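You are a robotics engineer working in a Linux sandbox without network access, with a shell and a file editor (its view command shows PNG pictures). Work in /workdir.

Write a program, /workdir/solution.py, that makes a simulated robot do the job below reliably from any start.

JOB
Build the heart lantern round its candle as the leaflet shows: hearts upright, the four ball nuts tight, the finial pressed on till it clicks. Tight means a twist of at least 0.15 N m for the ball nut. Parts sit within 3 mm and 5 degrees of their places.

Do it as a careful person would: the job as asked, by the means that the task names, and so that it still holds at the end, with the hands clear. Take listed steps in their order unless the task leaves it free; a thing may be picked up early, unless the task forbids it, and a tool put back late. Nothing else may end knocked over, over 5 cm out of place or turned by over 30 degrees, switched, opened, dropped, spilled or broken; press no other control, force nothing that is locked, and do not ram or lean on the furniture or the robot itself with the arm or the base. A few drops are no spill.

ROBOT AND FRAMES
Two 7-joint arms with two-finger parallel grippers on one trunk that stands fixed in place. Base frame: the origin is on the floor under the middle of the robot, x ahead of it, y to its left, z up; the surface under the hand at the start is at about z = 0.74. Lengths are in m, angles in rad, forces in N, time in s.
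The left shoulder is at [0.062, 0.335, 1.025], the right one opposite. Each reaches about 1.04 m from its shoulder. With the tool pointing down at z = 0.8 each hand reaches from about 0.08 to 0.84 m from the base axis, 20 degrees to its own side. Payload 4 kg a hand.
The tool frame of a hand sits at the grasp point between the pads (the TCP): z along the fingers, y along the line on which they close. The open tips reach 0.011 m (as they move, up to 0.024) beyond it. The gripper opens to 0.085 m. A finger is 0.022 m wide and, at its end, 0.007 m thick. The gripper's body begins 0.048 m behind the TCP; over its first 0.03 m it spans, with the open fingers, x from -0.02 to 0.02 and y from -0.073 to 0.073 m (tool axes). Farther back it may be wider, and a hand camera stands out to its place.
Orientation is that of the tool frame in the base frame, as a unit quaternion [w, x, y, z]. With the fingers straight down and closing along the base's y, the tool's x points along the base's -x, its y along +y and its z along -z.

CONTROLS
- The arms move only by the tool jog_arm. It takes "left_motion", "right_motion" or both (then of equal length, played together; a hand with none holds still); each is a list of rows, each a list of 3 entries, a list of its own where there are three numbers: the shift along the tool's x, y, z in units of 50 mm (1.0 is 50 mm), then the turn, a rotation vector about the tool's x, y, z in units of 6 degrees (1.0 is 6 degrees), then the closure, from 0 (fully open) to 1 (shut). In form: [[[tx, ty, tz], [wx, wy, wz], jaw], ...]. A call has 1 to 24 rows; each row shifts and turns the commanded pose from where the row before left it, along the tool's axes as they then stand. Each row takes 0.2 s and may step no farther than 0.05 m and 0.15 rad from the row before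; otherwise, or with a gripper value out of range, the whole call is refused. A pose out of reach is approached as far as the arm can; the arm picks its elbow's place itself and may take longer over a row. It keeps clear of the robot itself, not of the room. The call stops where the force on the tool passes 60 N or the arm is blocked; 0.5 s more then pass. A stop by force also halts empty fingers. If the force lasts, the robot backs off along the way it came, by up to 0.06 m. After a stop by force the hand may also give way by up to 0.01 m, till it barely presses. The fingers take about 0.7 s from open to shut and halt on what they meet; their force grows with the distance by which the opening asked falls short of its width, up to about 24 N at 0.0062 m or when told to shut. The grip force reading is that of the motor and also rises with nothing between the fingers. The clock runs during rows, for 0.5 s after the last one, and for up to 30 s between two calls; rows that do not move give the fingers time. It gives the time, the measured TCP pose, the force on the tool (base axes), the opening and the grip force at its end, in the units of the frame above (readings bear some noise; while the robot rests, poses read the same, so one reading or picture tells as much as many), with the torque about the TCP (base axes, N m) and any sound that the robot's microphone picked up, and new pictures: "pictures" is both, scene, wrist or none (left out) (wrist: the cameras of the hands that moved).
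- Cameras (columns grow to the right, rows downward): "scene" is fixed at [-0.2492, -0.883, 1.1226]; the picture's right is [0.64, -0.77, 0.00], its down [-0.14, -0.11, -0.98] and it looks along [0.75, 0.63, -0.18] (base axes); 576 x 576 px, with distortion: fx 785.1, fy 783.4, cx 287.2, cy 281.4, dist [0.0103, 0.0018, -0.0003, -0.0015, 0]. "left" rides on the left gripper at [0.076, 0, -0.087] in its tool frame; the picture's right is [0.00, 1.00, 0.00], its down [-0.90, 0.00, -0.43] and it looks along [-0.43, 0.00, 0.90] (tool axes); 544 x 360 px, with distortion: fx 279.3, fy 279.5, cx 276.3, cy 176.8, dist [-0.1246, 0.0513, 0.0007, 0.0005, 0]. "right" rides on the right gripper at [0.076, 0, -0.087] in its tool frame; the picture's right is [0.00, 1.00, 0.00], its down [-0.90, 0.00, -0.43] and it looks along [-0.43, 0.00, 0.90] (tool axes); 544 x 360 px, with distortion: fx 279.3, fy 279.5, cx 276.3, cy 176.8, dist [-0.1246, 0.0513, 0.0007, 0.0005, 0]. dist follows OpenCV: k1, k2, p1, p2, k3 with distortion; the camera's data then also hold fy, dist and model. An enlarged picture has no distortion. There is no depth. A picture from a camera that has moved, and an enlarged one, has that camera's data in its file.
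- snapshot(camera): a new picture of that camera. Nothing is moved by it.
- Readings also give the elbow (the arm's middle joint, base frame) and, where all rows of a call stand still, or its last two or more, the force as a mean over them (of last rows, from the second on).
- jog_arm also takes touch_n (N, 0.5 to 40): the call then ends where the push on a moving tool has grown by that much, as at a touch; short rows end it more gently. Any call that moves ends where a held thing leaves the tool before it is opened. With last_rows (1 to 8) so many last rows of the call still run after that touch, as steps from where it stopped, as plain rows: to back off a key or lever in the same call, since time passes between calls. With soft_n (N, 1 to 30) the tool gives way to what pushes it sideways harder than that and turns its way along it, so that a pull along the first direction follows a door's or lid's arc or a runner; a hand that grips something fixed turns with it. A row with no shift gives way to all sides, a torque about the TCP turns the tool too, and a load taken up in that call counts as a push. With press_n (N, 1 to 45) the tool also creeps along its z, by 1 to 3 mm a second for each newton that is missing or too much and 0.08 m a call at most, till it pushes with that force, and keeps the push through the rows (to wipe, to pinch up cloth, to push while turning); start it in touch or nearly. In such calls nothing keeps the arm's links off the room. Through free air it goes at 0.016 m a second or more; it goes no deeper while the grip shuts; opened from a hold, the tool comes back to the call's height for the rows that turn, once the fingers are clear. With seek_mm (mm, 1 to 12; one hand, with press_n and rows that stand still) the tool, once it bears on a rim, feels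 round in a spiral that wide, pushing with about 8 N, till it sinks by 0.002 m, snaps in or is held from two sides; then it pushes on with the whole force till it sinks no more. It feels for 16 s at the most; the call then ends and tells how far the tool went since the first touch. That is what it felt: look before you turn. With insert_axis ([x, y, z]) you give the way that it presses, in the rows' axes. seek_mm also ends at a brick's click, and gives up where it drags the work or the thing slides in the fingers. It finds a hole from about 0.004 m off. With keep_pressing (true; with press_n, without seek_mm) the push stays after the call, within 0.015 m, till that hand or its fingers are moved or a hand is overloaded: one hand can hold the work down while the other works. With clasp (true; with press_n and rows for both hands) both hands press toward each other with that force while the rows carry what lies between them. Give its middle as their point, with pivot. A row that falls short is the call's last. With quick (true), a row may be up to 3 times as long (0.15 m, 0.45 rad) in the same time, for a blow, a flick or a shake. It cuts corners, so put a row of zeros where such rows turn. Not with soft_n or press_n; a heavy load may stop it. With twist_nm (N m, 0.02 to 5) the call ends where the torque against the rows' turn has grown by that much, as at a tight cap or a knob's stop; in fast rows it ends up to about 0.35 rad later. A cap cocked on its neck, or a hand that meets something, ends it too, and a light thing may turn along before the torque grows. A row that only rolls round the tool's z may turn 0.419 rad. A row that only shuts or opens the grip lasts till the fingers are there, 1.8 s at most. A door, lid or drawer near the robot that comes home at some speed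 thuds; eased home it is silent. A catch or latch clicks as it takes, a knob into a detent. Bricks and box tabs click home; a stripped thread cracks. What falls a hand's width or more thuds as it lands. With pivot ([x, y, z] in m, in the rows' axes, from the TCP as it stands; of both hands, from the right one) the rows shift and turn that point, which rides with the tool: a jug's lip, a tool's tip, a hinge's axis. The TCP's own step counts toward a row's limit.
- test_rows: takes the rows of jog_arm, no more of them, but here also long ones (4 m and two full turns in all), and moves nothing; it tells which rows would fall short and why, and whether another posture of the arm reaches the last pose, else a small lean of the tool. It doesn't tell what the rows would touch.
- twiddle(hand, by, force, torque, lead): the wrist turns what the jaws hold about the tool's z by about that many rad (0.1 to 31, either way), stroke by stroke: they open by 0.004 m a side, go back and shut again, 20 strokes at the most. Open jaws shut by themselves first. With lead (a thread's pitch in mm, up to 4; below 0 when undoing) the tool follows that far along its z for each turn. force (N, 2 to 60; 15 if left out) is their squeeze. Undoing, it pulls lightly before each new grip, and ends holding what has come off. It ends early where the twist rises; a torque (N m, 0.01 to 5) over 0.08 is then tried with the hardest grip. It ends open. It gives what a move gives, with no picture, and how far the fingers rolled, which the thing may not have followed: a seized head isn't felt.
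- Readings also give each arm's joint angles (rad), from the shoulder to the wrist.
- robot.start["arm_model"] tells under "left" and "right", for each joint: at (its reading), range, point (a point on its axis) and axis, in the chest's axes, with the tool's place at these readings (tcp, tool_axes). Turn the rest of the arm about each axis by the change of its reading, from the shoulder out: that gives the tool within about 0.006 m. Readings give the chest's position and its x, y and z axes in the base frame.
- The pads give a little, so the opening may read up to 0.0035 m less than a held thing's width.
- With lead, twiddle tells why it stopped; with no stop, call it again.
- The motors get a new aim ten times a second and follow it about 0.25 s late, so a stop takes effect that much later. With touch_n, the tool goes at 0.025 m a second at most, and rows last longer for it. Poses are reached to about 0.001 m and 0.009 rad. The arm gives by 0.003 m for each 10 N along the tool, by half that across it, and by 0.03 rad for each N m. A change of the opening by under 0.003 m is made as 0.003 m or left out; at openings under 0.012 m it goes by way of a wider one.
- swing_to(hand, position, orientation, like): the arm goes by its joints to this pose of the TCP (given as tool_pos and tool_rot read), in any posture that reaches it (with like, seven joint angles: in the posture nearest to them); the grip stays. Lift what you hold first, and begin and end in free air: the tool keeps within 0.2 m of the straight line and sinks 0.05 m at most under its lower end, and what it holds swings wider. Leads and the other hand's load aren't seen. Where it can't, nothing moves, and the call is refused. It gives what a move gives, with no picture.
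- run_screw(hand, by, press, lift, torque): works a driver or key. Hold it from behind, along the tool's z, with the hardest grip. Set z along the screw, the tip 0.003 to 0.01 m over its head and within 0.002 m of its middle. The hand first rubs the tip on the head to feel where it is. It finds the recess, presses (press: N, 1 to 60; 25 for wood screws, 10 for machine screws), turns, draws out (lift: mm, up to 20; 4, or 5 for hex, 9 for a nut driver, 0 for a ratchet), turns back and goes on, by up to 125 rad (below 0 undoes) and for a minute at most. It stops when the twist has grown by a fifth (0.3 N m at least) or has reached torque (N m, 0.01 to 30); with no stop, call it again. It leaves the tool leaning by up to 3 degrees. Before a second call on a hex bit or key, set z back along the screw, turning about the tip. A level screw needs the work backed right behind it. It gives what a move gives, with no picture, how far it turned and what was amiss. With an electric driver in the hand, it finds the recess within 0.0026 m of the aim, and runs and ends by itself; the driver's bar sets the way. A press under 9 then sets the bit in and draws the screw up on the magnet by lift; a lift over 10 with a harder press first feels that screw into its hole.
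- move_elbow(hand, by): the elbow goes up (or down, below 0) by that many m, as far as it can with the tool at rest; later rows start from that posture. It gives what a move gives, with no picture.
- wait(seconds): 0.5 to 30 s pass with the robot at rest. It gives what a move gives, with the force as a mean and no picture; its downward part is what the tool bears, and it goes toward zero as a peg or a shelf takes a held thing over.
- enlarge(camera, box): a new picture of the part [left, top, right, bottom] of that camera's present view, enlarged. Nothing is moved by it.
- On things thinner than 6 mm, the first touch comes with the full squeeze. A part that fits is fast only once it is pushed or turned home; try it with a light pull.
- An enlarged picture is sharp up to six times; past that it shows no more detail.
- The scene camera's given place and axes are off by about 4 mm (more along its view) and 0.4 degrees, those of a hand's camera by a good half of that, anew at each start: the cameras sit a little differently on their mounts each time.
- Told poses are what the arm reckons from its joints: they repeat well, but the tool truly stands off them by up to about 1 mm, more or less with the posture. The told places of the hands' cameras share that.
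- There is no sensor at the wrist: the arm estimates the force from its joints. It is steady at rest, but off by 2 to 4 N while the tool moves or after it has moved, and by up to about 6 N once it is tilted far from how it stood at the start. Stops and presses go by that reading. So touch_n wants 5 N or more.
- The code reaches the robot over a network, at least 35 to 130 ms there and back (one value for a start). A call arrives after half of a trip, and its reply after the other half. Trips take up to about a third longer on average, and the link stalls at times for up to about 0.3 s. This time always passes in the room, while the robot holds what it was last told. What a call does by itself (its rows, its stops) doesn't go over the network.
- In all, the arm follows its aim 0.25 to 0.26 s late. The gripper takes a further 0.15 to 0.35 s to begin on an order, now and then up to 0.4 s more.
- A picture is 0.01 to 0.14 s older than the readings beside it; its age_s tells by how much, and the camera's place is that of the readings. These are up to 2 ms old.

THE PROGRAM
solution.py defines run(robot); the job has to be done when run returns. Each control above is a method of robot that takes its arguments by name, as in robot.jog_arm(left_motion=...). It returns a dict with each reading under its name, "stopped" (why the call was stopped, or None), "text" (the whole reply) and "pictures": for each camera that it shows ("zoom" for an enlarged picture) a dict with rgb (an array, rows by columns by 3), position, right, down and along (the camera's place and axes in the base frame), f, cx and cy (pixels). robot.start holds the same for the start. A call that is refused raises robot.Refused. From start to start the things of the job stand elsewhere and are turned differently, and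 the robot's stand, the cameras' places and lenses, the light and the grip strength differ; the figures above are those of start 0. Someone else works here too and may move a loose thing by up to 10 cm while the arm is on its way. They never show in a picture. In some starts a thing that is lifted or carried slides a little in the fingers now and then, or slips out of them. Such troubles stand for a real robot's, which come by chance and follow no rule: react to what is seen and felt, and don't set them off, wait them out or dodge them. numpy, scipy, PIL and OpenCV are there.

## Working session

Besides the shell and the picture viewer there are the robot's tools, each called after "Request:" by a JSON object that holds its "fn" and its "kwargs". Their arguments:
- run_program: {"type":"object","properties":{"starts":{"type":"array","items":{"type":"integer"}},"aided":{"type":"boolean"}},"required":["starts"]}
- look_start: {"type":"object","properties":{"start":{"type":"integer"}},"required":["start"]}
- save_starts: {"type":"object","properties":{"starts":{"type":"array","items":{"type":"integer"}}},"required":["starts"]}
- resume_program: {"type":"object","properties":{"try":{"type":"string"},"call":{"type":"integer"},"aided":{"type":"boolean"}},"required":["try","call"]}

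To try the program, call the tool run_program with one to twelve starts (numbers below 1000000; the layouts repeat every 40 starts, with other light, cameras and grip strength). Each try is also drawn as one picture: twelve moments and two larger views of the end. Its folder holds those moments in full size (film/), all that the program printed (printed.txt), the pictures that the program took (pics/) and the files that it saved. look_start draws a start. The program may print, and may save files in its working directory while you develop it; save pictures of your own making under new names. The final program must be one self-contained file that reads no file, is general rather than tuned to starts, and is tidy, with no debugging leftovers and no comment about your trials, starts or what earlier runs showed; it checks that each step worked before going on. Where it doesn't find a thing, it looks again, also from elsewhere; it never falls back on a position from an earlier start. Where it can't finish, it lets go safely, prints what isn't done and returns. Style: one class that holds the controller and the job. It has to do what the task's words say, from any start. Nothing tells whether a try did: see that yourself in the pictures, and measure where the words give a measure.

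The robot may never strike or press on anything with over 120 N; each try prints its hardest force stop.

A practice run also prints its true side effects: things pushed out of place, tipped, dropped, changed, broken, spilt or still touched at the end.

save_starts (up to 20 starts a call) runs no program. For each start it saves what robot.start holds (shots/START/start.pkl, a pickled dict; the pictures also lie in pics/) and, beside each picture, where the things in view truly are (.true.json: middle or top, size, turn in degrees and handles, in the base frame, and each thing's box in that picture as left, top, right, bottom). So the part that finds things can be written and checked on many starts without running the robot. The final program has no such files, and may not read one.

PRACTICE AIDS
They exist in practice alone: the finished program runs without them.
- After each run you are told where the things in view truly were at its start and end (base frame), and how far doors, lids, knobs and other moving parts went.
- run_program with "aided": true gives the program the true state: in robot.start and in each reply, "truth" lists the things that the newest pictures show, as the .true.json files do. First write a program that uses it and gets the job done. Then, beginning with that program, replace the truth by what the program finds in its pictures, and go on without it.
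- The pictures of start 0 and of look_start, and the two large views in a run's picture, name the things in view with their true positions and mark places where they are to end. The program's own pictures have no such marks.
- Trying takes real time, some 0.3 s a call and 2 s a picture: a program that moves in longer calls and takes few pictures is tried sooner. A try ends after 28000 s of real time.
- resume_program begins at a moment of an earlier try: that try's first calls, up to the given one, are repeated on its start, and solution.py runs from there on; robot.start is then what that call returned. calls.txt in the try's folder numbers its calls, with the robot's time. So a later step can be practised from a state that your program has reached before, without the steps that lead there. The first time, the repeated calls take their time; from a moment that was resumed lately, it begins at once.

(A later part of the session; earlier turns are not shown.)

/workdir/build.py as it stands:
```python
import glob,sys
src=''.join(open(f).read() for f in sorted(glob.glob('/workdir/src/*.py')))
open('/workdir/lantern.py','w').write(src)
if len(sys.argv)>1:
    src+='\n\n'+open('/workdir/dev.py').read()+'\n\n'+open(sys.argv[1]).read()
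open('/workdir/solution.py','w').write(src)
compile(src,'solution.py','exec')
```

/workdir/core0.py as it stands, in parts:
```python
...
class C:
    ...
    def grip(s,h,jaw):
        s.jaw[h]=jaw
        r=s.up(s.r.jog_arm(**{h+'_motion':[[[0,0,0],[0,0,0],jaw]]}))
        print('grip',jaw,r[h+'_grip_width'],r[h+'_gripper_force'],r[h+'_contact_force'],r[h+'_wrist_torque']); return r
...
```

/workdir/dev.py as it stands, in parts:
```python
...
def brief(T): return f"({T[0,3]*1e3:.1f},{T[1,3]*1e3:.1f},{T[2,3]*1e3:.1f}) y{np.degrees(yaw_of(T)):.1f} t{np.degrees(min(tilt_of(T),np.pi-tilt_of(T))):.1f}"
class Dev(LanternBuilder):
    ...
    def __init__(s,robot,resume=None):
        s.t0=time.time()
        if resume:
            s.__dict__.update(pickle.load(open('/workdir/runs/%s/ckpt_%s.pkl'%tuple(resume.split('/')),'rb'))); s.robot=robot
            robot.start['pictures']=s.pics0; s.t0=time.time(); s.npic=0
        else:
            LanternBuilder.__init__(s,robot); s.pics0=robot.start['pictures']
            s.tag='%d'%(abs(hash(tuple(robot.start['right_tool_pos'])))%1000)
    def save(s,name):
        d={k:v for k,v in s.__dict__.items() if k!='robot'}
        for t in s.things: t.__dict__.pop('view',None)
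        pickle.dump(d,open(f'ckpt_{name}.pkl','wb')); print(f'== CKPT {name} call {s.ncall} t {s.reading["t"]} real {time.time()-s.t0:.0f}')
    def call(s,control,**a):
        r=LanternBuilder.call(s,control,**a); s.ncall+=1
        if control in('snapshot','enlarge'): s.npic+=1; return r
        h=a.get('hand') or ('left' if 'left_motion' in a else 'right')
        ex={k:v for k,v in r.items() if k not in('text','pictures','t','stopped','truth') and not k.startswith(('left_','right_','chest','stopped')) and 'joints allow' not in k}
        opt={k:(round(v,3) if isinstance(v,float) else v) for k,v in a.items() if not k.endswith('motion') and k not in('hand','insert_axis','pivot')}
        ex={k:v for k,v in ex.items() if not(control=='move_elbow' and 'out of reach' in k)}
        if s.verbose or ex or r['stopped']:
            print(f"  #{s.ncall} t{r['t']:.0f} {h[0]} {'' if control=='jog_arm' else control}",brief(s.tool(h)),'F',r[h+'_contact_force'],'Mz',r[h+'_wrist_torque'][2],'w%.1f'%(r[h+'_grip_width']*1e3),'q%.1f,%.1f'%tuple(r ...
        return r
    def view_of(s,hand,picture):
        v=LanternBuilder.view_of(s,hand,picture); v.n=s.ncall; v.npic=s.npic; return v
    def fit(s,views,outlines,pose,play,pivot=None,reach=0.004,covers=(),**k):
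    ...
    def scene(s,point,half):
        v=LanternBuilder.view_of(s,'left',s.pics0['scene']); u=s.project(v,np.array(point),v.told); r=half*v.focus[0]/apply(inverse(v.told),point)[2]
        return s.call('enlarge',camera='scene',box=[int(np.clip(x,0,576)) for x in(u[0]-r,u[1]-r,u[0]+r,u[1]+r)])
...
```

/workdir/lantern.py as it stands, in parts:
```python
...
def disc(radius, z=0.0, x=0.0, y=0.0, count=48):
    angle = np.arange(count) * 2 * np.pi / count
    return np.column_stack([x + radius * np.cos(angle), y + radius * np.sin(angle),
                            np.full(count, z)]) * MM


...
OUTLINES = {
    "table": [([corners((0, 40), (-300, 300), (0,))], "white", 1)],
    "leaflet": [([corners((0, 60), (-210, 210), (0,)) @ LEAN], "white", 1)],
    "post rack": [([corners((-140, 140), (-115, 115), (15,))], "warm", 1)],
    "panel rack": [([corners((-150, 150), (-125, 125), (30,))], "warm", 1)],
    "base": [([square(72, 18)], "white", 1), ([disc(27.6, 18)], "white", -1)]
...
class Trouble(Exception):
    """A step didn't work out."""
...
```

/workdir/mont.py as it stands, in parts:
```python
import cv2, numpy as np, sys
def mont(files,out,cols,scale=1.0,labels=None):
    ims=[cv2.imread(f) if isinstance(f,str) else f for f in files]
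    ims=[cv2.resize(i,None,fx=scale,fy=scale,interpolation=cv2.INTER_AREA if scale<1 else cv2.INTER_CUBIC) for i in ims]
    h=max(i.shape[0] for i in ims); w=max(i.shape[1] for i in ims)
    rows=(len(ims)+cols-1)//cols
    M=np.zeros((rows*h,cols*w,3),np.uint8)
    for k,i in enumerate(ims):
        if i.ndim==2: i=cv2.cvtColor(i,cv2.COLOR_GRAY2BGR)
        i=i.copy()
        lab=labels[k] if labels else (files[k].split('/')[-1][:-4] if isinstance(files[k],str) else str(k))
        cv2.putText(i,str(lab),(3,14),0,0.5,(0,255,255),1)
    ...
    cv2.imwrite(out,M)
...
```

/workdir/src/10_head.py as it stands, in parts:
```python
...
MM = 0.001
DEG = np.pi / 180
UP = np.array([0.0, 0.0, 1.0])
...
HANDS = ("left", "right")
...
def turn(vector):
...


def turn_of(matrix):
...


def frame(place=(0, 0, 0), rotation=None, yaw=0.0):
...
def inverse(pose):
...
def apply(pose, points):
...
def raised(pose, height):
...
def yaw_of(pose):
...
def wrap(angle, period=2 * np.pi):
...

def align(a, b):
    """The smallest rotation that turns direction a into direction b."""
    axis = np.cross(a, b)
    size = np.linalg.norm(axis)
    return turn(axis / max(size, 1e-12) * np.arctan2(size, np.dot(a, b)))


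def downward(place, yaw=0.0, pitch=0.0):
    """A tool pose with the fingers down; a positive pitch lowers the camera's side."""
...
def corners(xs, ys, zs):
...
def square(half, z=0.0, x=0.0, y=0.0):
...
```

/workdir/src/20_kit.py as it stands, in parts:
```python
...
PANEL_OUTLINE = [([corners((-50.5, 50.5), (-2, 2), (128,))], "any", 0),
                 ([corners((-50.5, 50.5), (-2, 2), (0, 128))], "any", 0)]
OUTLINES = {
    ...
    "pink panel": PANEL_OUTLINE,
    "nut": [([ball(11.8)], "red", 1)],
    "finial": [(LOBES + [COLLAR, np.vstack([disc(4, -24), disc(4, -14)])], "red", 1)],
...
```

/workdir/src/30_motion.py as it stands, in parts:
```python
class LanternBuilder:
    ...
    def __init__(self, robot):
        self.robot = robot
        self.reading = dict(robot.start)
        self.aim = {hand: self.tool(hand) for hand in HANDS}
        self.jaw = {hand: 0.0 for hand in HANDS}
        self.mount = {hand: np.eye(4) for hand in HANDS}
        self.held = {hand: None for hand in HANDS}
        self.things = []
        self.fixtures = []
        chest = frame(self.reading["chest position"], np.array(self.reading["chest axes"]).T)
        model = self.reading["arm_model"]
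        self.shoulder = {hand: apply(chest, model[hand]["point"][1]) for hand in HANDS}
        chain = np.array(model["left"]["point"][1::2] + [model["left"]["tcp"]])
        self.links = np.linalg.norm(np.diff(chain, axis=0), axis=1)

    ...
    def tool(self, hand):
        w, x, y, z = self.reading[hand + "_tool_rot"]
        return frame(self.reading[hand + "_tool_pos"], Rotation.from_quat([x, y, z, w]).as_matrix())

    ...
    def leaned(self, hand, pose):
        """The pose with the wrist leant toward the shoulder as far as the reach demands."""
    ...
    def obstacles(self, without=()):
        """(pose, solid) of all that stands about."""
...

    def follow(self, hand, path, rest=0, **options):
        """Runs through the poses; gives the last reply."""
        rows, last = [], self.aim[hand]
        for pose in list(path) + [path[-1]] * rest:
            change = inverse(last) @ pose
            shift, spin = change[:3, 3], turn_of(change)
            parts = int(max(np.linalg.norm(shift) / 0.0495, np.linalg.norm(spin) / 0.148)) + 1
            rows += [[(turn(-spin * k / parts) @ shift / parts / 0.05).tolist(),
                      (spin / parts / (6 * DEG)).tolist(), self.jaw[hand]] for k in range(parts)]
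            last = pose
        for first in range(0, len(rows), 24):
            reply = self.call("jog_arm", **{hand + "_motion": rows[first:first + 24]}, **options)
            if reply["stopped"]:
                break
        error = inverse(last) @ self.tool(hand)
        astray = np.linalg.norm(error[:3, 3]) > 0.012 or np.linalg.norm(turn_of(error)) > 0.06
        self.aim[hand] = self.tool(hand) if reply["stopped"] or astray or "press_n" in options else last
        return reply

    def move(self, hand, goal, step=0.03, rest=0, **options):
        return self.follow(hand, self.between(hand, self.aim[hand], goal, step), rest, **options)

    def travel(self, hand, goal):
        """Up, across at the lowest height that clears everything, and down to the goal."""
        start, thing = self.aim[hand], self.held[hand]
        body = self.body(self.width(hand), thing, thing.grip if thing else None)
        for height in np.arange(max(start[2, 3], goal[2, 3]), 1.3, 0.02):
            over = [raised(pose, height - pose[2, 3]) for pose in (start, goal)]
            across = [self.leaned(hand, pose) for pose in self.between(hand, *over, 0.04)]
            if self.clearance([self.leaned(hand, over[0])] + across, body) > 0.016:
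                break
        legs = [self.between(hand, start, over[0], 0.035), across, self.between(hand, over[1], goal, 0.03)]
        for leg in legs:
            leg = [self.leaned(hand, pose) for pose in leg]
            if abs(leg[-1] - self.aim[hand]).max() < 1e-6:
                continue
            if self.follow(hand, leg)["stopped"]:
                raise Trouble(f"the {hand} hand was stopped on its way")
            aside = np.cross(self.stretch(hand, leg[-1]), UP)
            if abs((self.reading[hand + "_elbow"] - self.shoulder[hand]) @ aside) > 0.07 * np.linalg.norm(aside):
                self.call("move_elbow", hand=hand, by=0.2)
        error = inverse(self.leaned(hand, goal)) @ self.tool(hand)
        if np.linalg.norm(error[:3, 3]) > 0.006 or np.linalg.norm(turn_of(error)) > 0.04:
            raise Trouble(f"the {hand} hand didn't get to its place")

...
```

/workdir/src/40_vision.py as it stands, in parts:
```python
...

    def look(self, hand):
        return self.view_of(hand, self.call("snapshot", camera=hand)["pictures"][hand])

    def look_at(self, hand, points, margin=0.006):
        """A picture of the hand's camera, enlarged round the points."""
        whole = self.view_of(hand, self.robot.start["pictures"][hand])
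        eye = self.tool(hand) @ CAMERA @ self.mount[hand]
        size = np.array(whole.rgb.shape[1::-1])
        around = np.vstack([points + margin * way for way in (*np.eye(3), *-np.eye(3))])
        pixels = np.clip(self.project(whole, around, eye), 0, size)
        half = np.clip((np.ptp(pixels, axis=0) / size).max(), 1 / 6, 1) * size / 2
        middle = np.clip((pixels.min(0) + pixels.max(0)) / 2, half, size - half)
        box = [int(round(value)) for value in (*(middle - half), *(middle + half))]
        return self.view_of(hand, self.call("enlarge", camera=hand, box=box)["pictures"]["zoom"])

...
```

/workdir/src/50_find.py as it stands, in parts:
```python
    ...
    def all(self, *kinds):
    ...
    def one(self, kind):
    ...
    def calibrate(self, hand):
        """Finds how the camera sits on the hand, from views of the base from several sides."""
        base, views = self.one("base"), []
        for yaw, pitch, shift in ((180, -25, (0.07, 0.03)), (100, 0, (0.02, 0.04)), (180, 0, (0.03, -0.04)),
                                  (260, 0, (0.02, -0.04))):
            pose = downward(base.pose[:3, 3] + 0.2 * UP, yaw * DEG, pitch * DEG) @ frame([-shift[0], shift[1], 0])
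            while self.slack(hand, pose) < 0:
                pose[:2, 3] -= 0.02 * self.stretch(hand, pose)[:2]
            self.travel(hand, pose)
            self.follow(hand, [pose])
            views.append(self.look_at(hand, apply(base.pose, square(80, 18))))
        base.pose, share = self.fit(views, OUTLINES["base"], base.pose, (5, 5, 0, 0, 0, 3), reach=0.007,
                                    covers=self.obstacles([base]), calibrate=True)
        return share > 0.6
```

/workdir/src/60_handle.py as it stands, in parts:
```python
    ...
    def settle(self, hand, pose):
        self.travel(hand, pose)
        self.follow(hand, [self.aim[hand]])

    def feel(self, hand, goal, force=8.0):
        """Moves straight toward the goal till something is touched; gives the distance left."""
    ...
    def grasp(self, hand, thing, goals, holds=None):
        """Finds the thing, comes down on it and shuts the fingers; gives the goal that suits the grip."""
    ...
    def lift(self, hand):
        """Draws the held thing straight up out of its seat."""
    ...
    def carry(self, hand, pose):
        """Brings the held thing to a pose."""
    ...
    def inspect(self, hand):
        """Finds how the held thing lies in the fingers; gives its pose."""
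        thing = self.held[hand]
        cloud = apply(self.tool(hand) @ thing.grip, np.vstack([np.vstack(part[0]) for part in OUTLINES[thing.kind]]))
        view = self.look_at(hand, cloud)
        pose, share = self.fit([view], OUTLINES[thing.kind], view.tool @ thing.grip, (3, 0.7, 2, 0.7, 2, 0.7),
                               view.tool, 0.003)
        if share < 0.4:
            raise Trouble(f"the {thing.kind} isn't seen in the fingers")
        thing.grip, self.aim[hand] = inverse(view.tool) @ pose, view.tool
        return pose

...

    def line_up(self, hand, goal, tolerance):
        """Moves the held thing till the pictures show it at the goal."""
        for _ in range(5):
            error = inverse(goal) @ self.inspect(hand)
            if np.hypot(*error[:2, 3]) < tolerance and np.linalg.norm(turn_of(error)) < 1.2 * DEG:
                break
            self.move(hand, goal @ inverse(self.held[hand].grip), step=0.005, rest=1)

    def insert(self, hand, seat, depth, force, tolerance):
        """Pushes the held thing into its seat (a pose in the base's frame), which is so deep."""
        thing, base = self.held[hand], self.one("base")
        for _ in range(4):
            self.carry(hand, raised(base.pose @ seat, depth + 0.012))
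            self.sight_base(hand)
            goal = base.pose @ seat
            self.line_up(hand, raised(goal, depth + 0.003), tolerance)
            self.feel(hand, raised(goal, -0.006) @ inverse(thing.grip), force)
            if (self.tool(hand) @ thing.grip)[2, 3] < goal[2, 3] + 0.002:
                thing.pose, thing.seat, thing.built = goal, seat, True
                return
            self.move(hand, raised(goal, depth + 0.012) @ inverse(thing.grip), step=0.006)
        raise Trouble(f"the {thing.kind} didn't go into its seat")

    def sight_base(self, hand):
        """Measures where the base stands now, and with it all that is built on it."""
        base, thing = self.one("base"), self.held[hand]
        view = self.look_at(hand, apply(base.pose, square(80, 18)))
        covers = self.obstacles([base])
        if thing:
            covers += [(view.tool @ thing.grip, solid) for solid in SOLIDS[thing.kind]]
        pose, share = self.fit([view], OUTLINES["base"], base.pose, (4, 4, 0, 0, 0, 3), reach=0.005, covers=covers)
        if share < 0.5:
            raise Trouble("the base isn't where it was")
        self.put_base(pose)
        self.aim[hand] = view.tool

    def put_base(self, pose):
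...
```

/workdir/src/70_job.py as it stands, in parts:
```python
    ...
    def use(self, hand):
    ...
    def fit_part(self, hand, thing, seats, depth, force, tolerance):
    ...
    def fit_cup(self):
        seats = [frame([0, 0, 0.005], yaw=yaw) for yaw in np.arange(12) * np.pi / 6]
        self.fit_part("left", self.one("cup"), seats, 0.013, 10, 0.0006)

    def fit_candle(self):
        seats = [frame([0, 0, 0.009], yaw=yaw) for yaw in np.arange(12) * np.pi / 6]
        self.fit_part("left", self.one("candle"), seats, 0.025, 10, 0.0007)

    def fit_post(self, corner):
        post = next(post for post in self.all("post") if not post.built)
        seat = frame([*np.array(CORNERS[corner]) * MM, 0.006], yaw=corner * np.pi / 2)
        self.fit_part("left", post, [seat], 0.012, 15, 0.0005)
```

View /workdir/v/a.png

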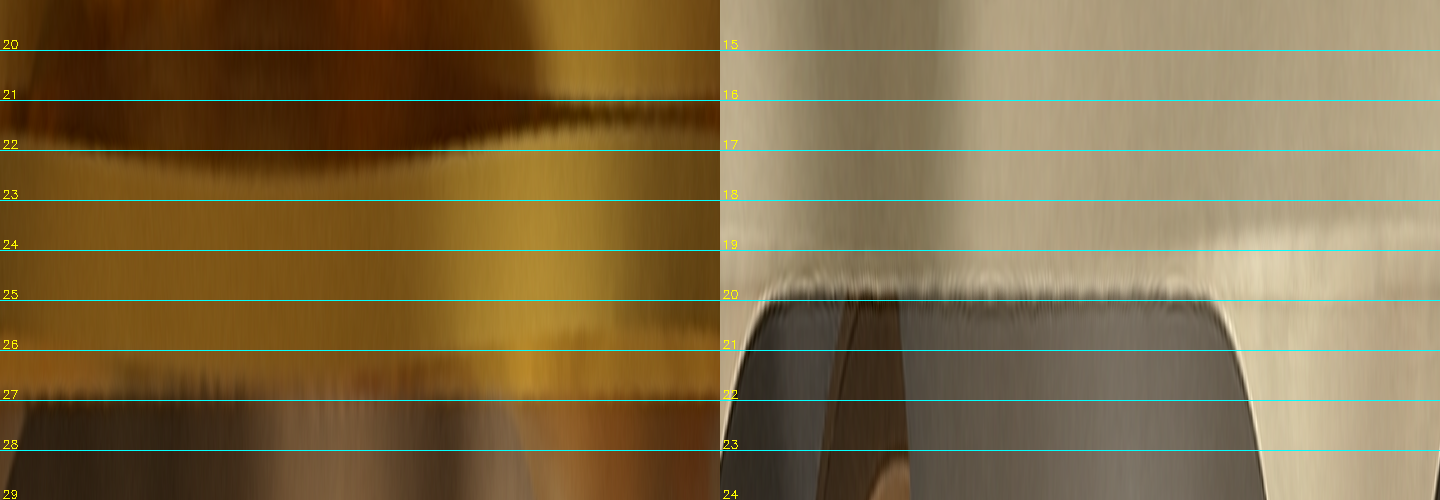

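```bash
cd /workdir && python3 - <<'EOF'
s=open('src/30_motion.py').read()
s=s.replace('''        self.aim = {hand: self.tool(hand) for hand in HANDS}
''','''        self.bias = {hand: np.zeros(3) for hand in HANDS}
        self.aim = {hand: self.tool(hand) for hand in HANDS}
''')
s=s.replace('''        return frame(self.reading[hand + "_tool_pos"], Rotation.from_quat([x, y, z, w]).as_matrix())''','''        return frame(self.reading[hand + "_tool_pos"] + self.bias[hand], Rotation.from_quat([x, y, z, w]).as_matrix())''')
a=s.index('    def follow('); b=s.index('    def move(')
s=s[:a]+'''    def follow(self, hand, path, rest=0, **options):
        """Runs through the poses; gives the last reply."""
        rows, first = [], self.aim[hand]
        last = first
        for pose in list(path) + [path[-1]] * rest:
            change = inverse(last) @ pose
            shift, spin = change[:3, 3], turn_of(change)
            parts = int(max(np.linalg.norm(shift) / 0.0495, np.linalg.norm(spin) / 0.148)) + 1
            rows += [[(turn(-spin * k / parts) @ shift / parts / 0.05).tolist(),
                      (spin / parts / (6 * DEG)).tolist(), self.jaw[hand]] for k in range(parts)]
            last = pose
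        for row in range(0, len(rows), 24):
            reply = self.call("jog_arm", **{hand + "_motion": rows[row:row + 24]}, **options)
            if reply["stopped"]:
                break
        if reply["stopped"]:
            way = last[:3, 3] - first[:3, 3]
            last = blend(first, last, (self.tool(hand) - first)[:3, 3] @ way / max(way @ way, 1e-9))
        shift, spin = gap(last, self.tool(hand))
        self.aim[hand] = self.tool(hand) if shift > 0.008 or spin > 3 * DEG or "press_n" in options else last
        return reply

'''+s[b:]
s=s.replace('''        error = inverse(self.leaned(hand, goal)) @ self.tool(hand)
        if np.linalg.norm(error[:3, 3]) > 0.006 or np.linalg.norm(turn_of(error)) > 0.04:
''','''        shift, spin = gap(self.leaned(hand, goal), self.tool(hand))
        if shift > 0.008 or spin > 3 * DEG:
''')
open('src/30_motion.py','w').write(s)
s=open('src/10_head.py').read()
s=s.replace('''def align(a, b):''','''def gap(a, b):
    """The distance and the angle between two poses."""
    return np.linalg.norm(a[:3, 3] - b[:3, 3]), np.linalg.norm(turn_of(inverse(a) @ b))


def blend(a, b, part):
    """The pose that lies part of the way from a to b."""
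    change = inverse(a) @ b
    return a @ frame(part * change[:3, 3], turn(part * turn_of(change)))


def align(a, b):''')
open('src/10_head.py','w').write(s)
s=open('src/40_vision.py').read()
s=s.replace('''    def look(self, hand):
        return self.view_of(hand, self.call("snapshot", camera=hand)["pictures"][hand])
''','''    def heed(self, view):
        """A picture tells the tool's place more finely than the readings; the aim is drawn toward it."""
        hand = view.hand
        self.bias[hand] = view.tool[:3, 3] - self.reading[hand + "_tool_pos"]
        shift, spin = gap(self.aim[hand], view.tool)
        self.aim[hand] = blend(self.aim[hand], view.tool, 1 if shift > 1.5 * MM or spin > DEG else 0.3)
        return view

    def look(self, hand):
        return self.heed(self.view_of(hand, self.call("snapshot", camera=hand)["pictures"][hand]))
''')
s=s.replace('''return self.view_of(hand, self.call("enlarge", camera=hand, box=box)["pictures"]["zoom"])''','''return self.heed(self.view_of(hand, self.call("enlarge", camera=hand, box=box)["pictures"]["zoom"]))''')
open('src/40_vision.py','w').write(s)
s=open('src/50_find.py').read()
s=s.replace("        self.aim[hand] = view.tool\n","")
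open('src/50_find.py','w').write(s)
s=open('src/60_handle.py').read()
s=s.replace("        thing.grip, self.aim[hand] = inverse(view.tool) @ pose, view.tool\n","        thing.grip = inverse(view.tool) @ pose\n").replace("        self.aim[hand] = view.tool\n","")
a=s.index('    def line_up('); b=s.index('    def sight_base(')
s=s[:a]+'''    def line_up(self, hand, goal, height):
        """Turns the held thing, so high over the goal, as the goal asks; gives the aim that brings it there."""
        thing = self.held[hand]
        for _ in range(3):
            pose = self.inspect(hand)
            if gap(pose, goal)[1] < 0.7 * DEG:
                break
            self.move(hand, raised(goal, height) @ inverse(thing.grip), step=0.005, rest=1)
        lever = pose[:3, 3] - (pose @ inverse(thing.grip))[:3, 3]
        return frame(goal[:3, 3] - lever, self.aim[hand][:3, :3])

    def insert(self, hand, seat, depth, force):
        """Pushes the held thing into its seat (a pose in the base's frame), which is so deep."""
        thing, base = self.held[hand], self.one("base")
        for _ in range(4):
            self.carry(hand, raised(base.pose @ seat, depth + 0.012))
            self.sight_base(hand)
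            home = self.line_up(hand, base.pose @ seat, depth + 0.012)
            self.move(hand, raised(home, depth + 0.004), step=0.005)
            self.feel(hand, raised(home, -0.006), force)
            if self.tool(hand)[2, 3] < home[2, 3] + 0.002:
                thing.pose, thing.seat, thing.built = base.pose @ seat, seat, True
                return
            self.move(hand, raised(home, depth + 0.012), step=0.006)
        raise Trouble(f"the {thing.kind} didn't go into its seat")

'''+s[b:]
s=s.replace('''        self.travel(hand, pose)
        self.follow(hand, [self.aim[hand]])
''','''        if gap(self.aim[hand], pose)[0] < 0.006 and gap(self.aim[hand], pose)[1] < 5 * DEG:
            self.move(hand, pose, rest=1)
        else:
            self.travel(hand, pose)
''')
open('src/60_handle.py','w').write(s)
s=open('src/30_motion.py').read()
s=s.replace('''        for leg in legs:
            leg = [self.leaned(hand, pose) for pose in leg]
            if abs(leg[-1] - self.aim[hand]).max() < 1e-6:
                continue
            if self.follow(hand, leg)["stopped"]:
''','''        for leg in legs:
            leg = [self.leaned(hand, pose) for pose in leg]
            if abs(leg[-1] - self.aim[hand]).max() < 1e-6:
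                continue
            if self.follow(hand, leg, rest=1)["stopped"]:
''')
open('src/30_motion.py','w').write(s)
s=open('src/50_find.py').read()
s=s.replace("        self.follow(hand, [self.aim[hand]])\n","").replace("            self.follow(hand, [pose])\n","")
open('src/50_find.py','w').write(s)
s=open('src/70_job.py').read()
s=s.replace(", force, tolerance)",", force)").replace("10, 0.0006)","10)").replace("10, 0.0007)","10)").replace("15, 0.0005)","15)")
open('src/70_job.py','w').write(s)
s=open('dev.py').read()
s=s.replace("s.t0=time.time(); s.npic=0","s.t0=time.time(); s.npic=0; s.__dict__.setdefault('bias',{h:np.zeros(3) for h in HANDS})")
open('dev.py','w').write(s)
EOF
cat > x_b.py <<'EOF'
def run(robot):
    s=Dev(robot,'012_start1/posts'); s.verbose=False
    s.use('right'); h='right'; base=s.one('base')
    posts=s.all('post')
    for yaw in (180,90):
        s.travel(h,downward(base.pose[:3,3]+.27*UP,yaw*DEG,-25.5*DEG)@frame([-0.03,0,0]))
        s.sight_base(h)
        for p in posts:
            v=s.look_at(h,apply(p.pose,square(14,141)))
            s.verbose=False
            T,q=s.fit([v],OUTLINES['post'],p.pose,(.3,.3,.5,2,2,2),p.pose,0.003,s.obstacles([p]))
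            print('post',(apply(inverse(base.pose)@T,[0,0,.141])*1e3).round(2),round(wrap(yaw_of(T)-yaw_of(base.pose),np.pi/2)/DEG,1),'q%.2f'%q)
    s.verbose=True
    pn=s.all('red panel')[0]; seat=frame([-0.055,0,0.018],yaw=-np.pi/2)
    goal=s.grasp(h,pn,[base.pose@seat]); s.inspect(h); s.lift(h); s.inspect(h)
    s.carry(h,raised(goal,0.129+0.02)); s.sight_base(h); goal=base.pose@seat
    s.save('hover')
    home=s.line_up(h,goal,0.149)
    s.move(h,raised(home,0.147),step=.005)
    c=apply(goal,[0,0,.135]); s.scene(c,0.07); s.look_at(h,apply(raised(goal,.135),corners((-60,60),(-10,10),(0,))))
    s.feel(h,raised(home,0.115),5); s.scene(c,0.07); s.look_at(h,apply(raised(goal,.135),corners((-60,60),(-10,10),(0,))))
    print('left',s.tool(h)[2,3]-home[2,3]-0.129)
EOF
python3 build.py x_b.py
```

```text
(no output)
```

Request:
{"fn": "resume_program", "kwargs": {"try": "012_start1", "call": 262}}

```text
start 1: the program ran to its end; ended at 378 s after 40 calls; force stops 0; side effects: lantern panel is still touched; picture: runs/014_start1/film.png
truly, at the start (base frame, m): lantern base middle [0.563, -0.055, 0.749], turned -108.0 degrees; corner post middle [0.651, 0.381, 0.821], turned -91.0 degrees; red heart panel middle [0.679, -0.27, 0.807], turned -93.0 degrees; corner post middle [0.65, 0.323, 0.821], turned -91.0 degrees; pink heart panel middle [0.672, -0.398, 0.807], turned -93.0 degrees; corner post middle [0.648, 0.265, 0.821], turned -91.0 degrees; red heart panel middle [0.617, -0.395, 0.807], turned -93.0 degrees; corner post middle [0.647, 0.207, 0.821], turned -91.0 degrees; pink heart panel middle [0.624, -0.268, 0.807], turned -93.0 degrees; gold candle cup middle [0.554, 0.296, 0.769], turned -91.0 degrees; battery pillar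 candle middle [0.556, 0.376, 0.799], turned -91.0 degrees; lantern roof middle [0.489, -0.325, 0.787], turned -93.0 degrees; ball nut middle [0.377, 0.24, 0.751], turned 86.0 degrees; ball nut middle [0.657, 0.459, 0.751], turned -107.0 degrees; ball nut middle [0.441, -0.03, 0.751], turned 80.0 degrees; ball nut middle [0.382, 0.05, 0.751], turned 29.0 degrees
truly, at the end (base frame, m): lantern base middle [0.492, -0.011, 0.749], turned -90.0 degrees; corner post middle [0.436, 0.045, 0.825], turned 91.0 degrees; red heart panel middle [0.679, -0.27, 0.807], turned -93.0 degrees; corner post middle [0.546, 0.044, 0.824], turned 1.0 degrees; pink heart panel middle [0.672, -0.398, 0.807], turned -93.0 degrees; corner post middle [0.547, -0.066, 0.824], turned -91.0 degrees; red heart panel middle [0.436, -0.009, 0.937], turned -90.0 degrees; corner post middle [0.437, -0.066, 0.824], turned -180.0 degrees; pink heart panel middle [0.624, -0.268, 0.807], turned -93.0 degrees; gold candle cup middle [0.491, -0.011, 0.759], turned -91.0 degrees; battery pillar candle middle [0.491, -0.011, 0.793], turned -121.0 degrees; lantern roof middle [0.489, -0.325, 0.787], turned -93.0 degrees; ball nut middle [0.377, 0.24, 0.751], turned 86.0 degrees; ball nut middle [0.657, 0.459, 0.751], turned -107.0 degrees; ball nut middle [0.464, 0.309, 0.766], turned 110.0 degrees; ball nut middle [0.484, 0.239, 0.766], turned 59.0 degrees
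post [-55.58 -55.33 146.8 ] -0.1 q0.97
post [ 55.39 -55.22 146.83] -1.3 q1.00
post [ 55.19  55.18 146.65] 1.0 q0.99
post [-55.53  55.49 146.86] 0.4 q1.00
post [-55.41 -55.25 146.76] 0.0 q0.99
post [ 55.56 -55.15 146.8 ] -1.7 q1.00
post [ 55.31  55.44 146.95] 1.0 q1.00
post [-55.47  55.63 146.87] 0.5 q0.98
  #279 t355 r  (599.0,-337.1,998.1) y62.5 t3.7 F [0.4, 1.8, 2.6] Mz -0.01 w22.1 q-0.5,0.8   
  #280 t357 r  (617.3,-395.3,997.4) y87.7 t0.1 F [0.3, 1.1, 1.7] Mz -0.07 w22.1 q-0.6,1.4   
  #281 t358 r move_elbow (617.3,-395.0,997.6) y87.7 t0.1 F [-2.5, -0.1, 0.9] Mz -0.14 w22.1 q-0.3,1.5 {'by': 0.2}  
  #282 t360 r  (617.4,-395.4,918.7) y87.7 t0.1 F [0.4, -0.1, 1.4] Mz 0.02 w22.1 q-0.2,1.5   
  fit60 spot #283 (616.7,-395.7,743.0) y-92.7 t0.0 d [0.3 0.5 0. ] q0.99
  #284 t361 r  (616.2,-395.3,899.2) y87.2 t0.2 F [-0.2, 0.3, 1.9] Mz 0.0 w22.1 q-0.2,1.5   
  #285 t363 r  (616.4,-395.3,857.4) y87.2 t0.0 F [0.5, 1.0, 3.0] Mz 0.01 w22.1 q-0.2,1.5 {'touch_n': 8.0}  
  #286 t365 r  (616.3,-395.3,857.1) y87.2 t0.2 F [0.3, 1.2, 3.0] Mz -0.01 w4.1 q-0.2,1.5   
  fit61 inspect #287 (615.6,-398.6,743.7) y-92.8 t1.3 d [-0.7 -2.9  0.6] q0.91
  #288 t367 r  (616.1,-395.3,887.7) y87.2 t0.2 F [-1.2, 0.7, -2.7] Mz -0.08 w4.1 q-0.2,1.5   
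  fit62 inspect #289 (616.5,-394.7,774.0) y-92.7 t0.3 d [1.1 3.9 0.1] q0.93
  #290 t369 r  (616.5,-395.2,1040.3) y87.2 t0.2 F [-0.2, -0.4, -2.0] Mz -0.11 w4.1 q-0.3,1.5   
  #291 t372 r  (435.4,-10.8,1039.4) y90.2 t0.4 F [-0.4, -0.1, 1.7] Mz -0.09 w4.1 q-0.4,0.7   
  #292 t373 r  (435.3,-11.6,1019.7) y90.1 t0.3 F [-0.6, 0.6, 0.5] Mz -0.07 w4.1 q-0.4,0.7   
  fit63 sight_base #293 (490.7,-11.3,740.0) y0.4 t0.0 d [-0.2 -0.4  0. ] q0.99
== CKPT hover call 293 t 372.9 real 79
  fit64 inspect #294 (434.5,-13.7,905.7) y-89.7 t0.9 d [-0.5 -2.2 -0.8] q0.92
  #295 t374 r  (435.7,-11.1,1021.2) y90.1 t0.6 F [-1.6, 0.9, -0.2] Mz -0.05 w4.1 q-0.4,0.7   
  fit65 inspect #296 (435.6,-13.4,906.8) y-89.8 t0.6 d [-0.2 -1.8 -0. ] q0.88
  #297 t376 r  (435.9,-9.4,1018.2) y90.1 t0.5 F [-0.9, 1.5, 0.7] Mz -0.1 w4.1 q-0.4,0.7   
  #300 t378 r  (435.8,-9.6,987.2) y90.2 t0.6 F [0.3, 1.5, 2.9] Mz 0.0 w4.1 q-0.4,0.7 {'touch_n': 5}  
left -0.013962087749750607
```

```bash
cd /workdir && P=$(ls runs/014_start1/pics/*.png | tail -4); python3 mont.py v/a.png 4 0.72 $P && python3 mont.py v/b.png 3 0.66 runs/014_start1/fit0{51,52,61,62,63,64}*.jpg && python3 -c "
import cv2,numpy as np
a,b=cv2.imread('v/a.png'),cv2.imread('v/b.png'); w=max(a.shape[1],b.shape[1])
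cv2.imwrite('v/a.png',np.vstack([np.pad(i,((0,0),(0,w-i.shape[1]),(0,0))) for i in(a,b)]))"
```

```text
(no output)
```

View /workdir/v/a.png

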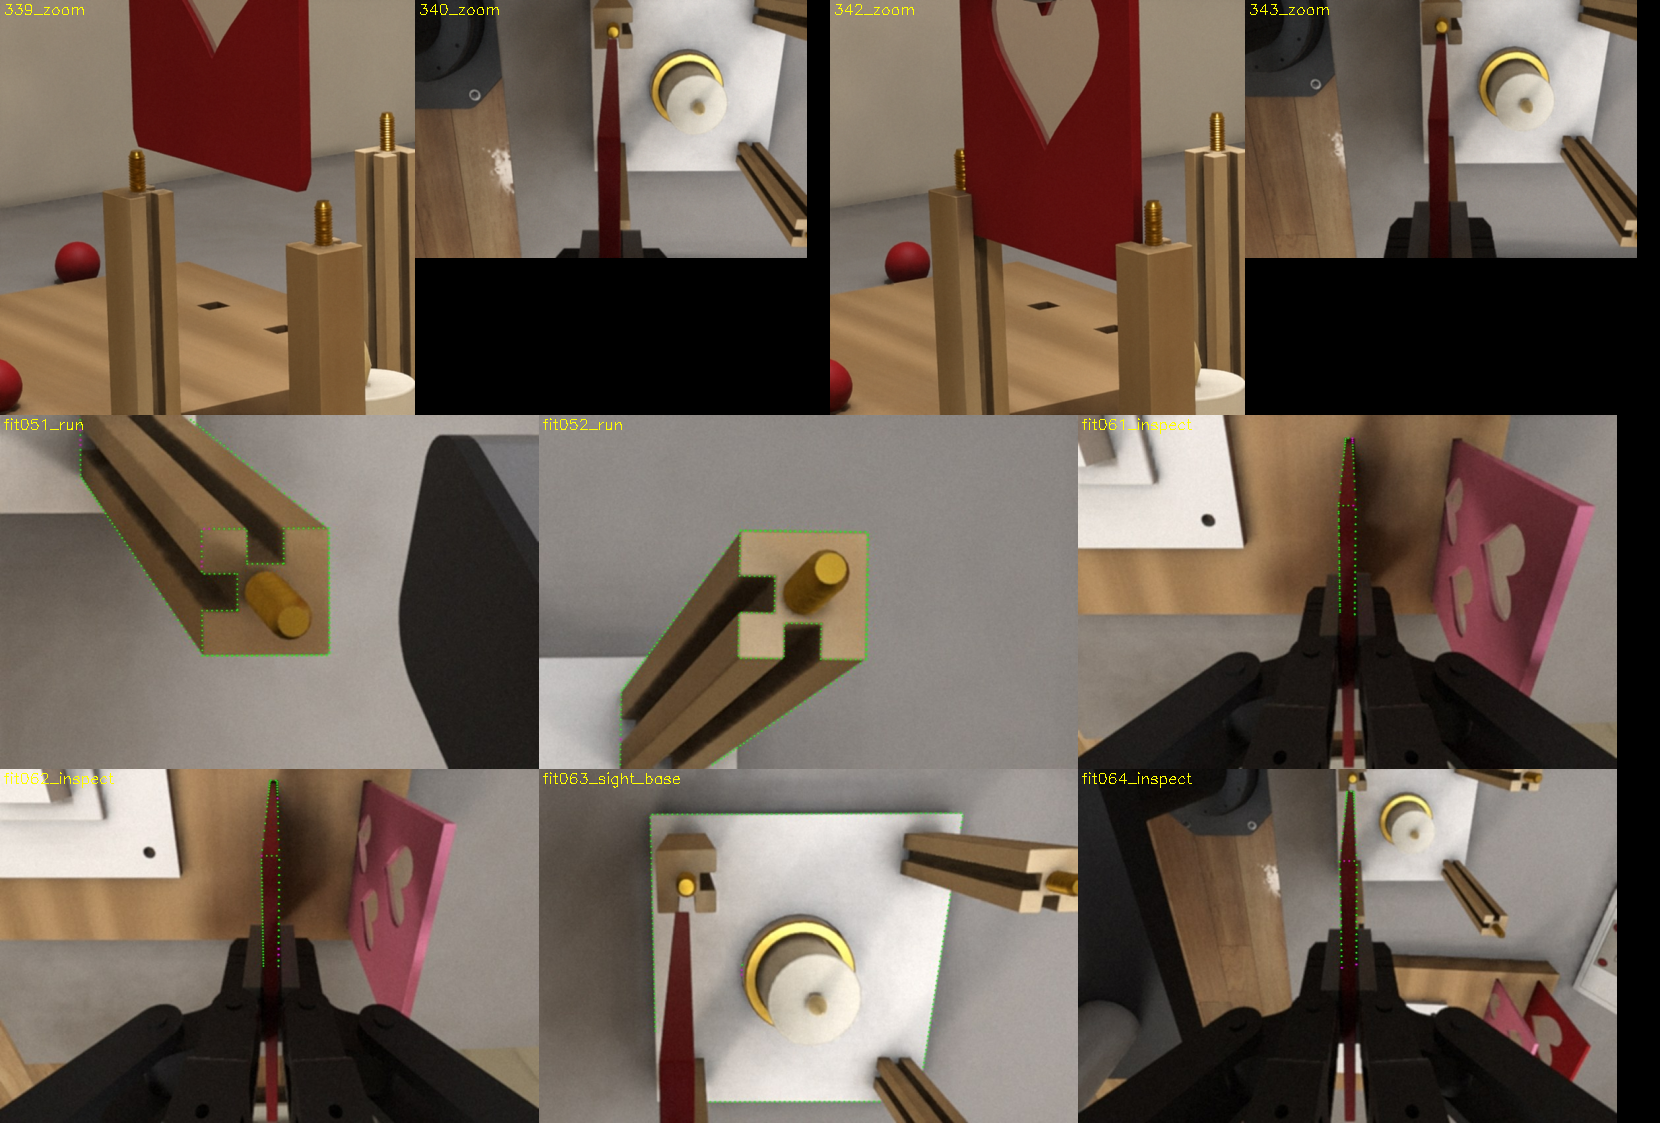

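```bash
cd /workdir && python3 - <<'EOF'
s=open('src/20_kit.py').read()
s=s.replace('''                 ([corners((-50.5, 50.5), (-2, 2), (0, 128))], "any", 0)]''','''                 ([corners((-50.5, 50.5), (-2, 2), (6, 128))], "any", 0)]
PANEL_ENDS = {side: [([corners((side * 50.5,), (-2, 2), (6, 128))], "any", 0)]
              + [([corners((side * 50.5,), (-1.2, 1.2), (z,))], "any", 0) for z in (6, 128)] for side in (-1, 1)}''')
open('src/20_kit.py','w').write(s)
s=open('src/60_handle.py').read()
a=s.index("        cloud = apply(self.tool(hand) @ thing.grip"); b=s.index("                               view.tool, 0.003)")
s=s[:a]+'''        outlines = PANEL_ENDS[np.sign(thing.grip[0, 0])] if thing.kind.endswith("panel") else OUTLINES[thing.kind]
        cloud = np.vstack([cloud for clouds, _, _ in outlines for cloud in clouds])
        view = self.look_at(hand, apply(self.tool(hand) @ thing.grip, cloud))
        pose, share = self.fit([view], outlines, view.tool @ thing.grip, (3, 0.7, 2, 0.7, 2, 0.7),
'''+s[b:]
open('src/60_handle.py','w').write(s)
s=open('src/70_job.py').read()
s+='''
    def fit_panel(self, colour, side):
        panel = min((panel for panel in self.all(colour + " panel") if not panel.built),
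                    key=lambda panel: panel.pose[0, 3])
        seat = frame(yaw=side * np.pi / 2) @ frame([0, -0.055, 0.018])
        seats = [seat, seat @ frame(yaw=np.pi)] if colour == "red" else [seat]
        self.fit_part("right", panel, seats, 0.144, 10)

    def fit_roof(self):
        seats = [frame([0, 0, 0.147], yaw=side * np.pi / 2) for side in range(4)]
        self.fit_part("right", self.one("roof"), seats, 0.015, 10)
'''
open('src/70_job.py','w').write(s)
EOF
cat > x_b.py <<'EOF'
def run(robot):
    s=Dev(robot,'012_start1/posts'); s.verbose=False
    s.use('right'); h='right'; base=s.one('base')
    s.verbose='fit'
    for c,side in(('red',1),('red',3),('pink',0),('pink',2)): s.fit_panel(c,side)
    s.save('panels'); s.fit_roof(); s.use('left'); s.save('roof')
    s.scene(base.pose[:3,3]+.09*UP,0.13)
EOF
sed -i "s/if s.verbose or ex or r\['stopped'\]:/if s.verbose is True or ex or r['stopped'] or (s.verbose and 'touch_n' in a and s.held[h]):/" dev.py
python3 build.py x_b.py
```

```text
(no output)
```

Request:
{"fn": "resume_program", "kwargs": {"try": "012_start1", "call": 262}}

```text
start 1: the program ran to its end; ended at 500 s after 101 calls; force stops 0; side effects: none; picture: runs/015_start1/film.png
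truly, at the start (base frame, m): lantern base middle [0.563, -0.055, 0.749], turned -108.0 degrees; corner post middle [0.651, 0.381, 0.821], turned -91.0 degrees; red heart panel middle [0.679, -0.27, 0.807], turned -93.0 degrees; corner post middle [0.65, 0.323, 0.821], turned -91.0 degrees; pink heart panel middle [0.672, -0.398, 0.807], turned -93.0 degrees; corner post middle [0.648, 0.265, 0.821], turned -91.0 degrees; red heart panel middle [0.617, -0.395, 0.807], turned -93.0 degrees; corner post middle [0.647, 0.207, 0.821], turned -91.0 degrees; pink heart panel middle [0.624, -0.268, 0.807], turned -93.0 degrees; gold candle cup middle [0.554, 0.296, 0.769], turned -91.0 degrees; battery pillar candle middle [0.556, 0.376, 0.799], turned -91.0 degrees; lantern roof middle [0.489, -0.325, 0.787], turned -93.0 degrees; ball nut middle [0.377, 0.24, 0.751], turned 86.0 degrees; ball nut middle [0.657, 0.459, 0.751], turned -107.0 degrees; ball nut middle [0.441, -0.03, 0.751], turned 80.0 degrees; ball nut middle [0.382, 0.05, 0.751], turned 29.0 degrees
truly, at the end (base frame, m): lantern base middle [0.492, -0.011, 0.749], turned -90.0 degrees; corner post middle [0.436, 0.044, 0.824], turned 90.0 degrees; red heart panel middle [0.436, -0.012, 0.822], turned -89.0 degrees; corner post middle [0.547, 0.045, 0.825], turned 0.0 degrees; pink heart panel middle [0.492, 0.044, 0.822], turned -179.0 degrees; corner post middle [0.547, -0.065, 0.824], turned -89.0 degrees; red heart panel middle [0.546, -0.011, 0.822], turned 90.0 degrees; corner post middle [0.437, -0.066, 0.825], turned -179.0 degrees; pink heart panel middle [0.492, -0.066, 0.822], turned 0.0 degrees; gold candle cup middle [0.491, -0.011, 0.759], turned -91.0 degrees; battery pillar candle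 middle [0.491, -0.011, 0.793], turned -121.0 degrees; lantern roof middle [0.492, -0.011, 0.905], turned -90.0 degrees; ball nut middle [0.377, 0.24, 0.751], turned 86.0 degrees; ball nut middle [0.657, 0.459, 0.751], turned -107.0 degrees; ball nut middle [0.464, 0.309, 0.766], turned 110.0 degrees; ball nut middle [0.484, 0.239, 0.766], turned 59.0 degrees
  fit50 spot #267 (616.2,-406.4,743.0) y-92.7 t0.0 d [-0.2 -0.7  0. ] q0.92
  fit51 spot #270 (616.5,-395.2,743.0) y-92.7 t0.0 d [-0.2  0.   0. ] q0.98
  fit52 spot #273 (616.6,-395.5,743.0) y-92.7 t0.0 d [-0.3 -0.7  0. ] q0.98
  fit53 sight_base #282 (490.8,-11.5,740.0) y0.5 t0.0 d [-0.2 -0.5  0. ] q1.00
  fit54 inspect #283 (545.6,-11.8,913.2) y90.3 t0.2 d [-0.3 -0.6 -0.8] q0.84
  #285 t371 r  (545.9,-11.1,900.5) y90.2 t0.1 F [-0.5, 0.9, 1.4] Mz 0.02 w4.1 q-0.3,0.8 {'touch_n': 10}  
  #286 t374 r  (546.4,-10.2,872.1) y90.2 t0.1 F [-0.4, 0.5, 2.8] Mz -0.05 w4.1 q-0.3,0.8 {'touch_n': 10} STOP 7: touch 
  fit55 spot #292 (678.2,-271.0,743.0) y-92.9 t0.0 d [-0.1  0.3  0. ] q0.97
  fit56 sight_base #300 (490.8,-11.5,740.0) y0.4 t0.0 d [0. 0. 0.] q1.00
  fit57 inspect #301 (434.8,-12.6,913.0) y-89.2 t0.2 d [-0.5 -0.3 -0.7] q0.93
  #303 t401 r  (435.7,-12.3,900.2) y90.6 t0.2 F [1.3, -0.3, 2.3] Mz 0.03 w4.1 q-0.4,0.7 {'touch_n': 10}  
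  #304 t403 r  (435.7,-13.4,872.1) y90.6 t0.2 F [0.7, 0.9, 5.4] Mz -0.07 w4.1 q-0.4,0.7 {'touch_n': 10} STOP 7: touch 
  fit58 spot #311 (623.1,-267.8,743.0) y-92.8 t0.0 d [-0.2  0.4  0. ] q0.97
  fit59 sight_base #319 (490.6,-11.2,740.0) y0.5 t0.0 d [-0.2  0.4  0. ] q1.00
  fit60 inspect #320 (490.1,-66.6,913.5) y0.2 t0.1 d [-0.8  0.1 -0.7] q0.97
  #322 t435 r  (492.0,-66.1,899.8) y0.2 t0.1 F [-0.2, 3.5, 1.7] Mz 0.04 w4.1 q0.0,-0.5 {'touch_n': 10}  
  #323 t437 r  (492.0,-65.8,871.9) y0.2 t0.1 F [-0.1, 1.7, 3.3] Mz 0.04 w4.1 q0.0,-0.5 {'touch_n': 10} STOP 7: touch 
  fit61 spot #329 (671.6,-398.3,743.0) y-92.8 t0.0 d [ 0.2 -0.3  0. ] q0.98
  fit62 sight_base #337 (491.2,-11.2,740.0) y0.4 t0.0 d [0.6 0.  0. ] q1.00
  fit63 inspect #338 (489.0,43.3,913.1) y-179.5 t0.2 d [-0.5 -0.2  0. ] q0.99
  #340 t465 r  (491.5,43.2,899.8) y0.8 t0.3 F [2.1, -0.6, 3.6] Mz 0.02 w4.1 q-0.0,-0.7 {'touch_n': 10}  
  #341 t468 r  (492.1,43.8,872.4) y0.8 t0.3 F [-2.4, 2.7, 3.4] Mz -0.03 w4.1 q-0.0,-0.7 {'touch_n': 10} STOP 7: touch 
== CKPT panels call 343 t 470.6 real 386
  fit64 spot #347 (488.1,-324.7,770.0) y-2.7 t0.0 d [-0.2  0.2  0. ] q1.00
  fit65 sight_base #355 (491.1,-11.1,740.0) y0.5 t0.0 d [-0.1  0.1  0. ] q1.00
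  fit66 inspect #356 (490.5,-10.9,913.6) y0.3 t0.2 d [-0.3 -0.1  0.4] q1.00
  #358 t492 r  (492.5,-10.3,926.0) y0.5 t0.4 F [-0.5, -1.5, 1.5] Mz 0.08 w40.1 q-0.1,-0.7 {'touch_n': 10} STOP 6: touch 
== CKPT roof call 362 t 499.3 real 452
```

```bash
cd /workdir && python3 - <<'EOF'
s=open('src/20_kit.py').read()
s=s.replace('''    "nut": [([ball''','''    "stud": [([np.vstack([disc(3), disc(3, 5.5), disc(2, 7)])], "warm", 1)],
    "nut": [([ball''')
open('src/20_kit.py','w').write(s)
EOF
cat > x_b.py <<'EOF'
def run(robot):
    s=Dev(robot,'015_start1/roof'); s.verbose=False
    h='left'; base=s.one('base'); roof=s.one('roof')
    nut=s.all('nut')[0]
    stud=base.pose@frame([-.055,-.055,.155])
    goal=s.grasp(h,nut,[stud@frame([0,0,.009],yaw=y) for y in np.arange(12)*np.pi/6]); s.lift(h); s.verbose=True
    s.carry(h,raised(goal,.033))
    v=s.look_at(h,apply(roof.pose,square(80,8))); s.fit([v],OUTLINES['roof'],roof.pose,(3,3,2,0,0,2))
    s.fit([v],[([square(34,14)],'any',0)],roof.pose,(1,1,3,0,0,1)); s.fit([v],[([square(19.5,34)],'any',0)],roof.pose,(1,1,3,0,0,1))
    v=s.look_at(h,apply(stud,square(8))); T,q=s.fit([v],OUTLINES['stud'],stud,(2,2,0,0,0,0),reach=.003)
    goal=frame(T[:3,3]+.009*UP,goal[:3,:3])
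    home=s.line_up(h,goal,.033); print('home',brief(home))
    s.move(h,raised(home,.011),step=.005); s.scene(stud[:3,3]+.01*UP,.04)
    s.feel(h,raised(home,-.003),5); s.scene(stud[:3,3]+.01*UP,.04)
    s.save('nut')
    for k in range(3):
        r=s.call('twiddle',hand=h,by=20,force=15,torque=0.2,lead=1.0); print(r['text'][:900]); s.scene(stud[:3,3]+.01*UP,.04)
        if r['stopped']: break
EOF
python3 build.py x_b.py
```

```text
(no output)
```

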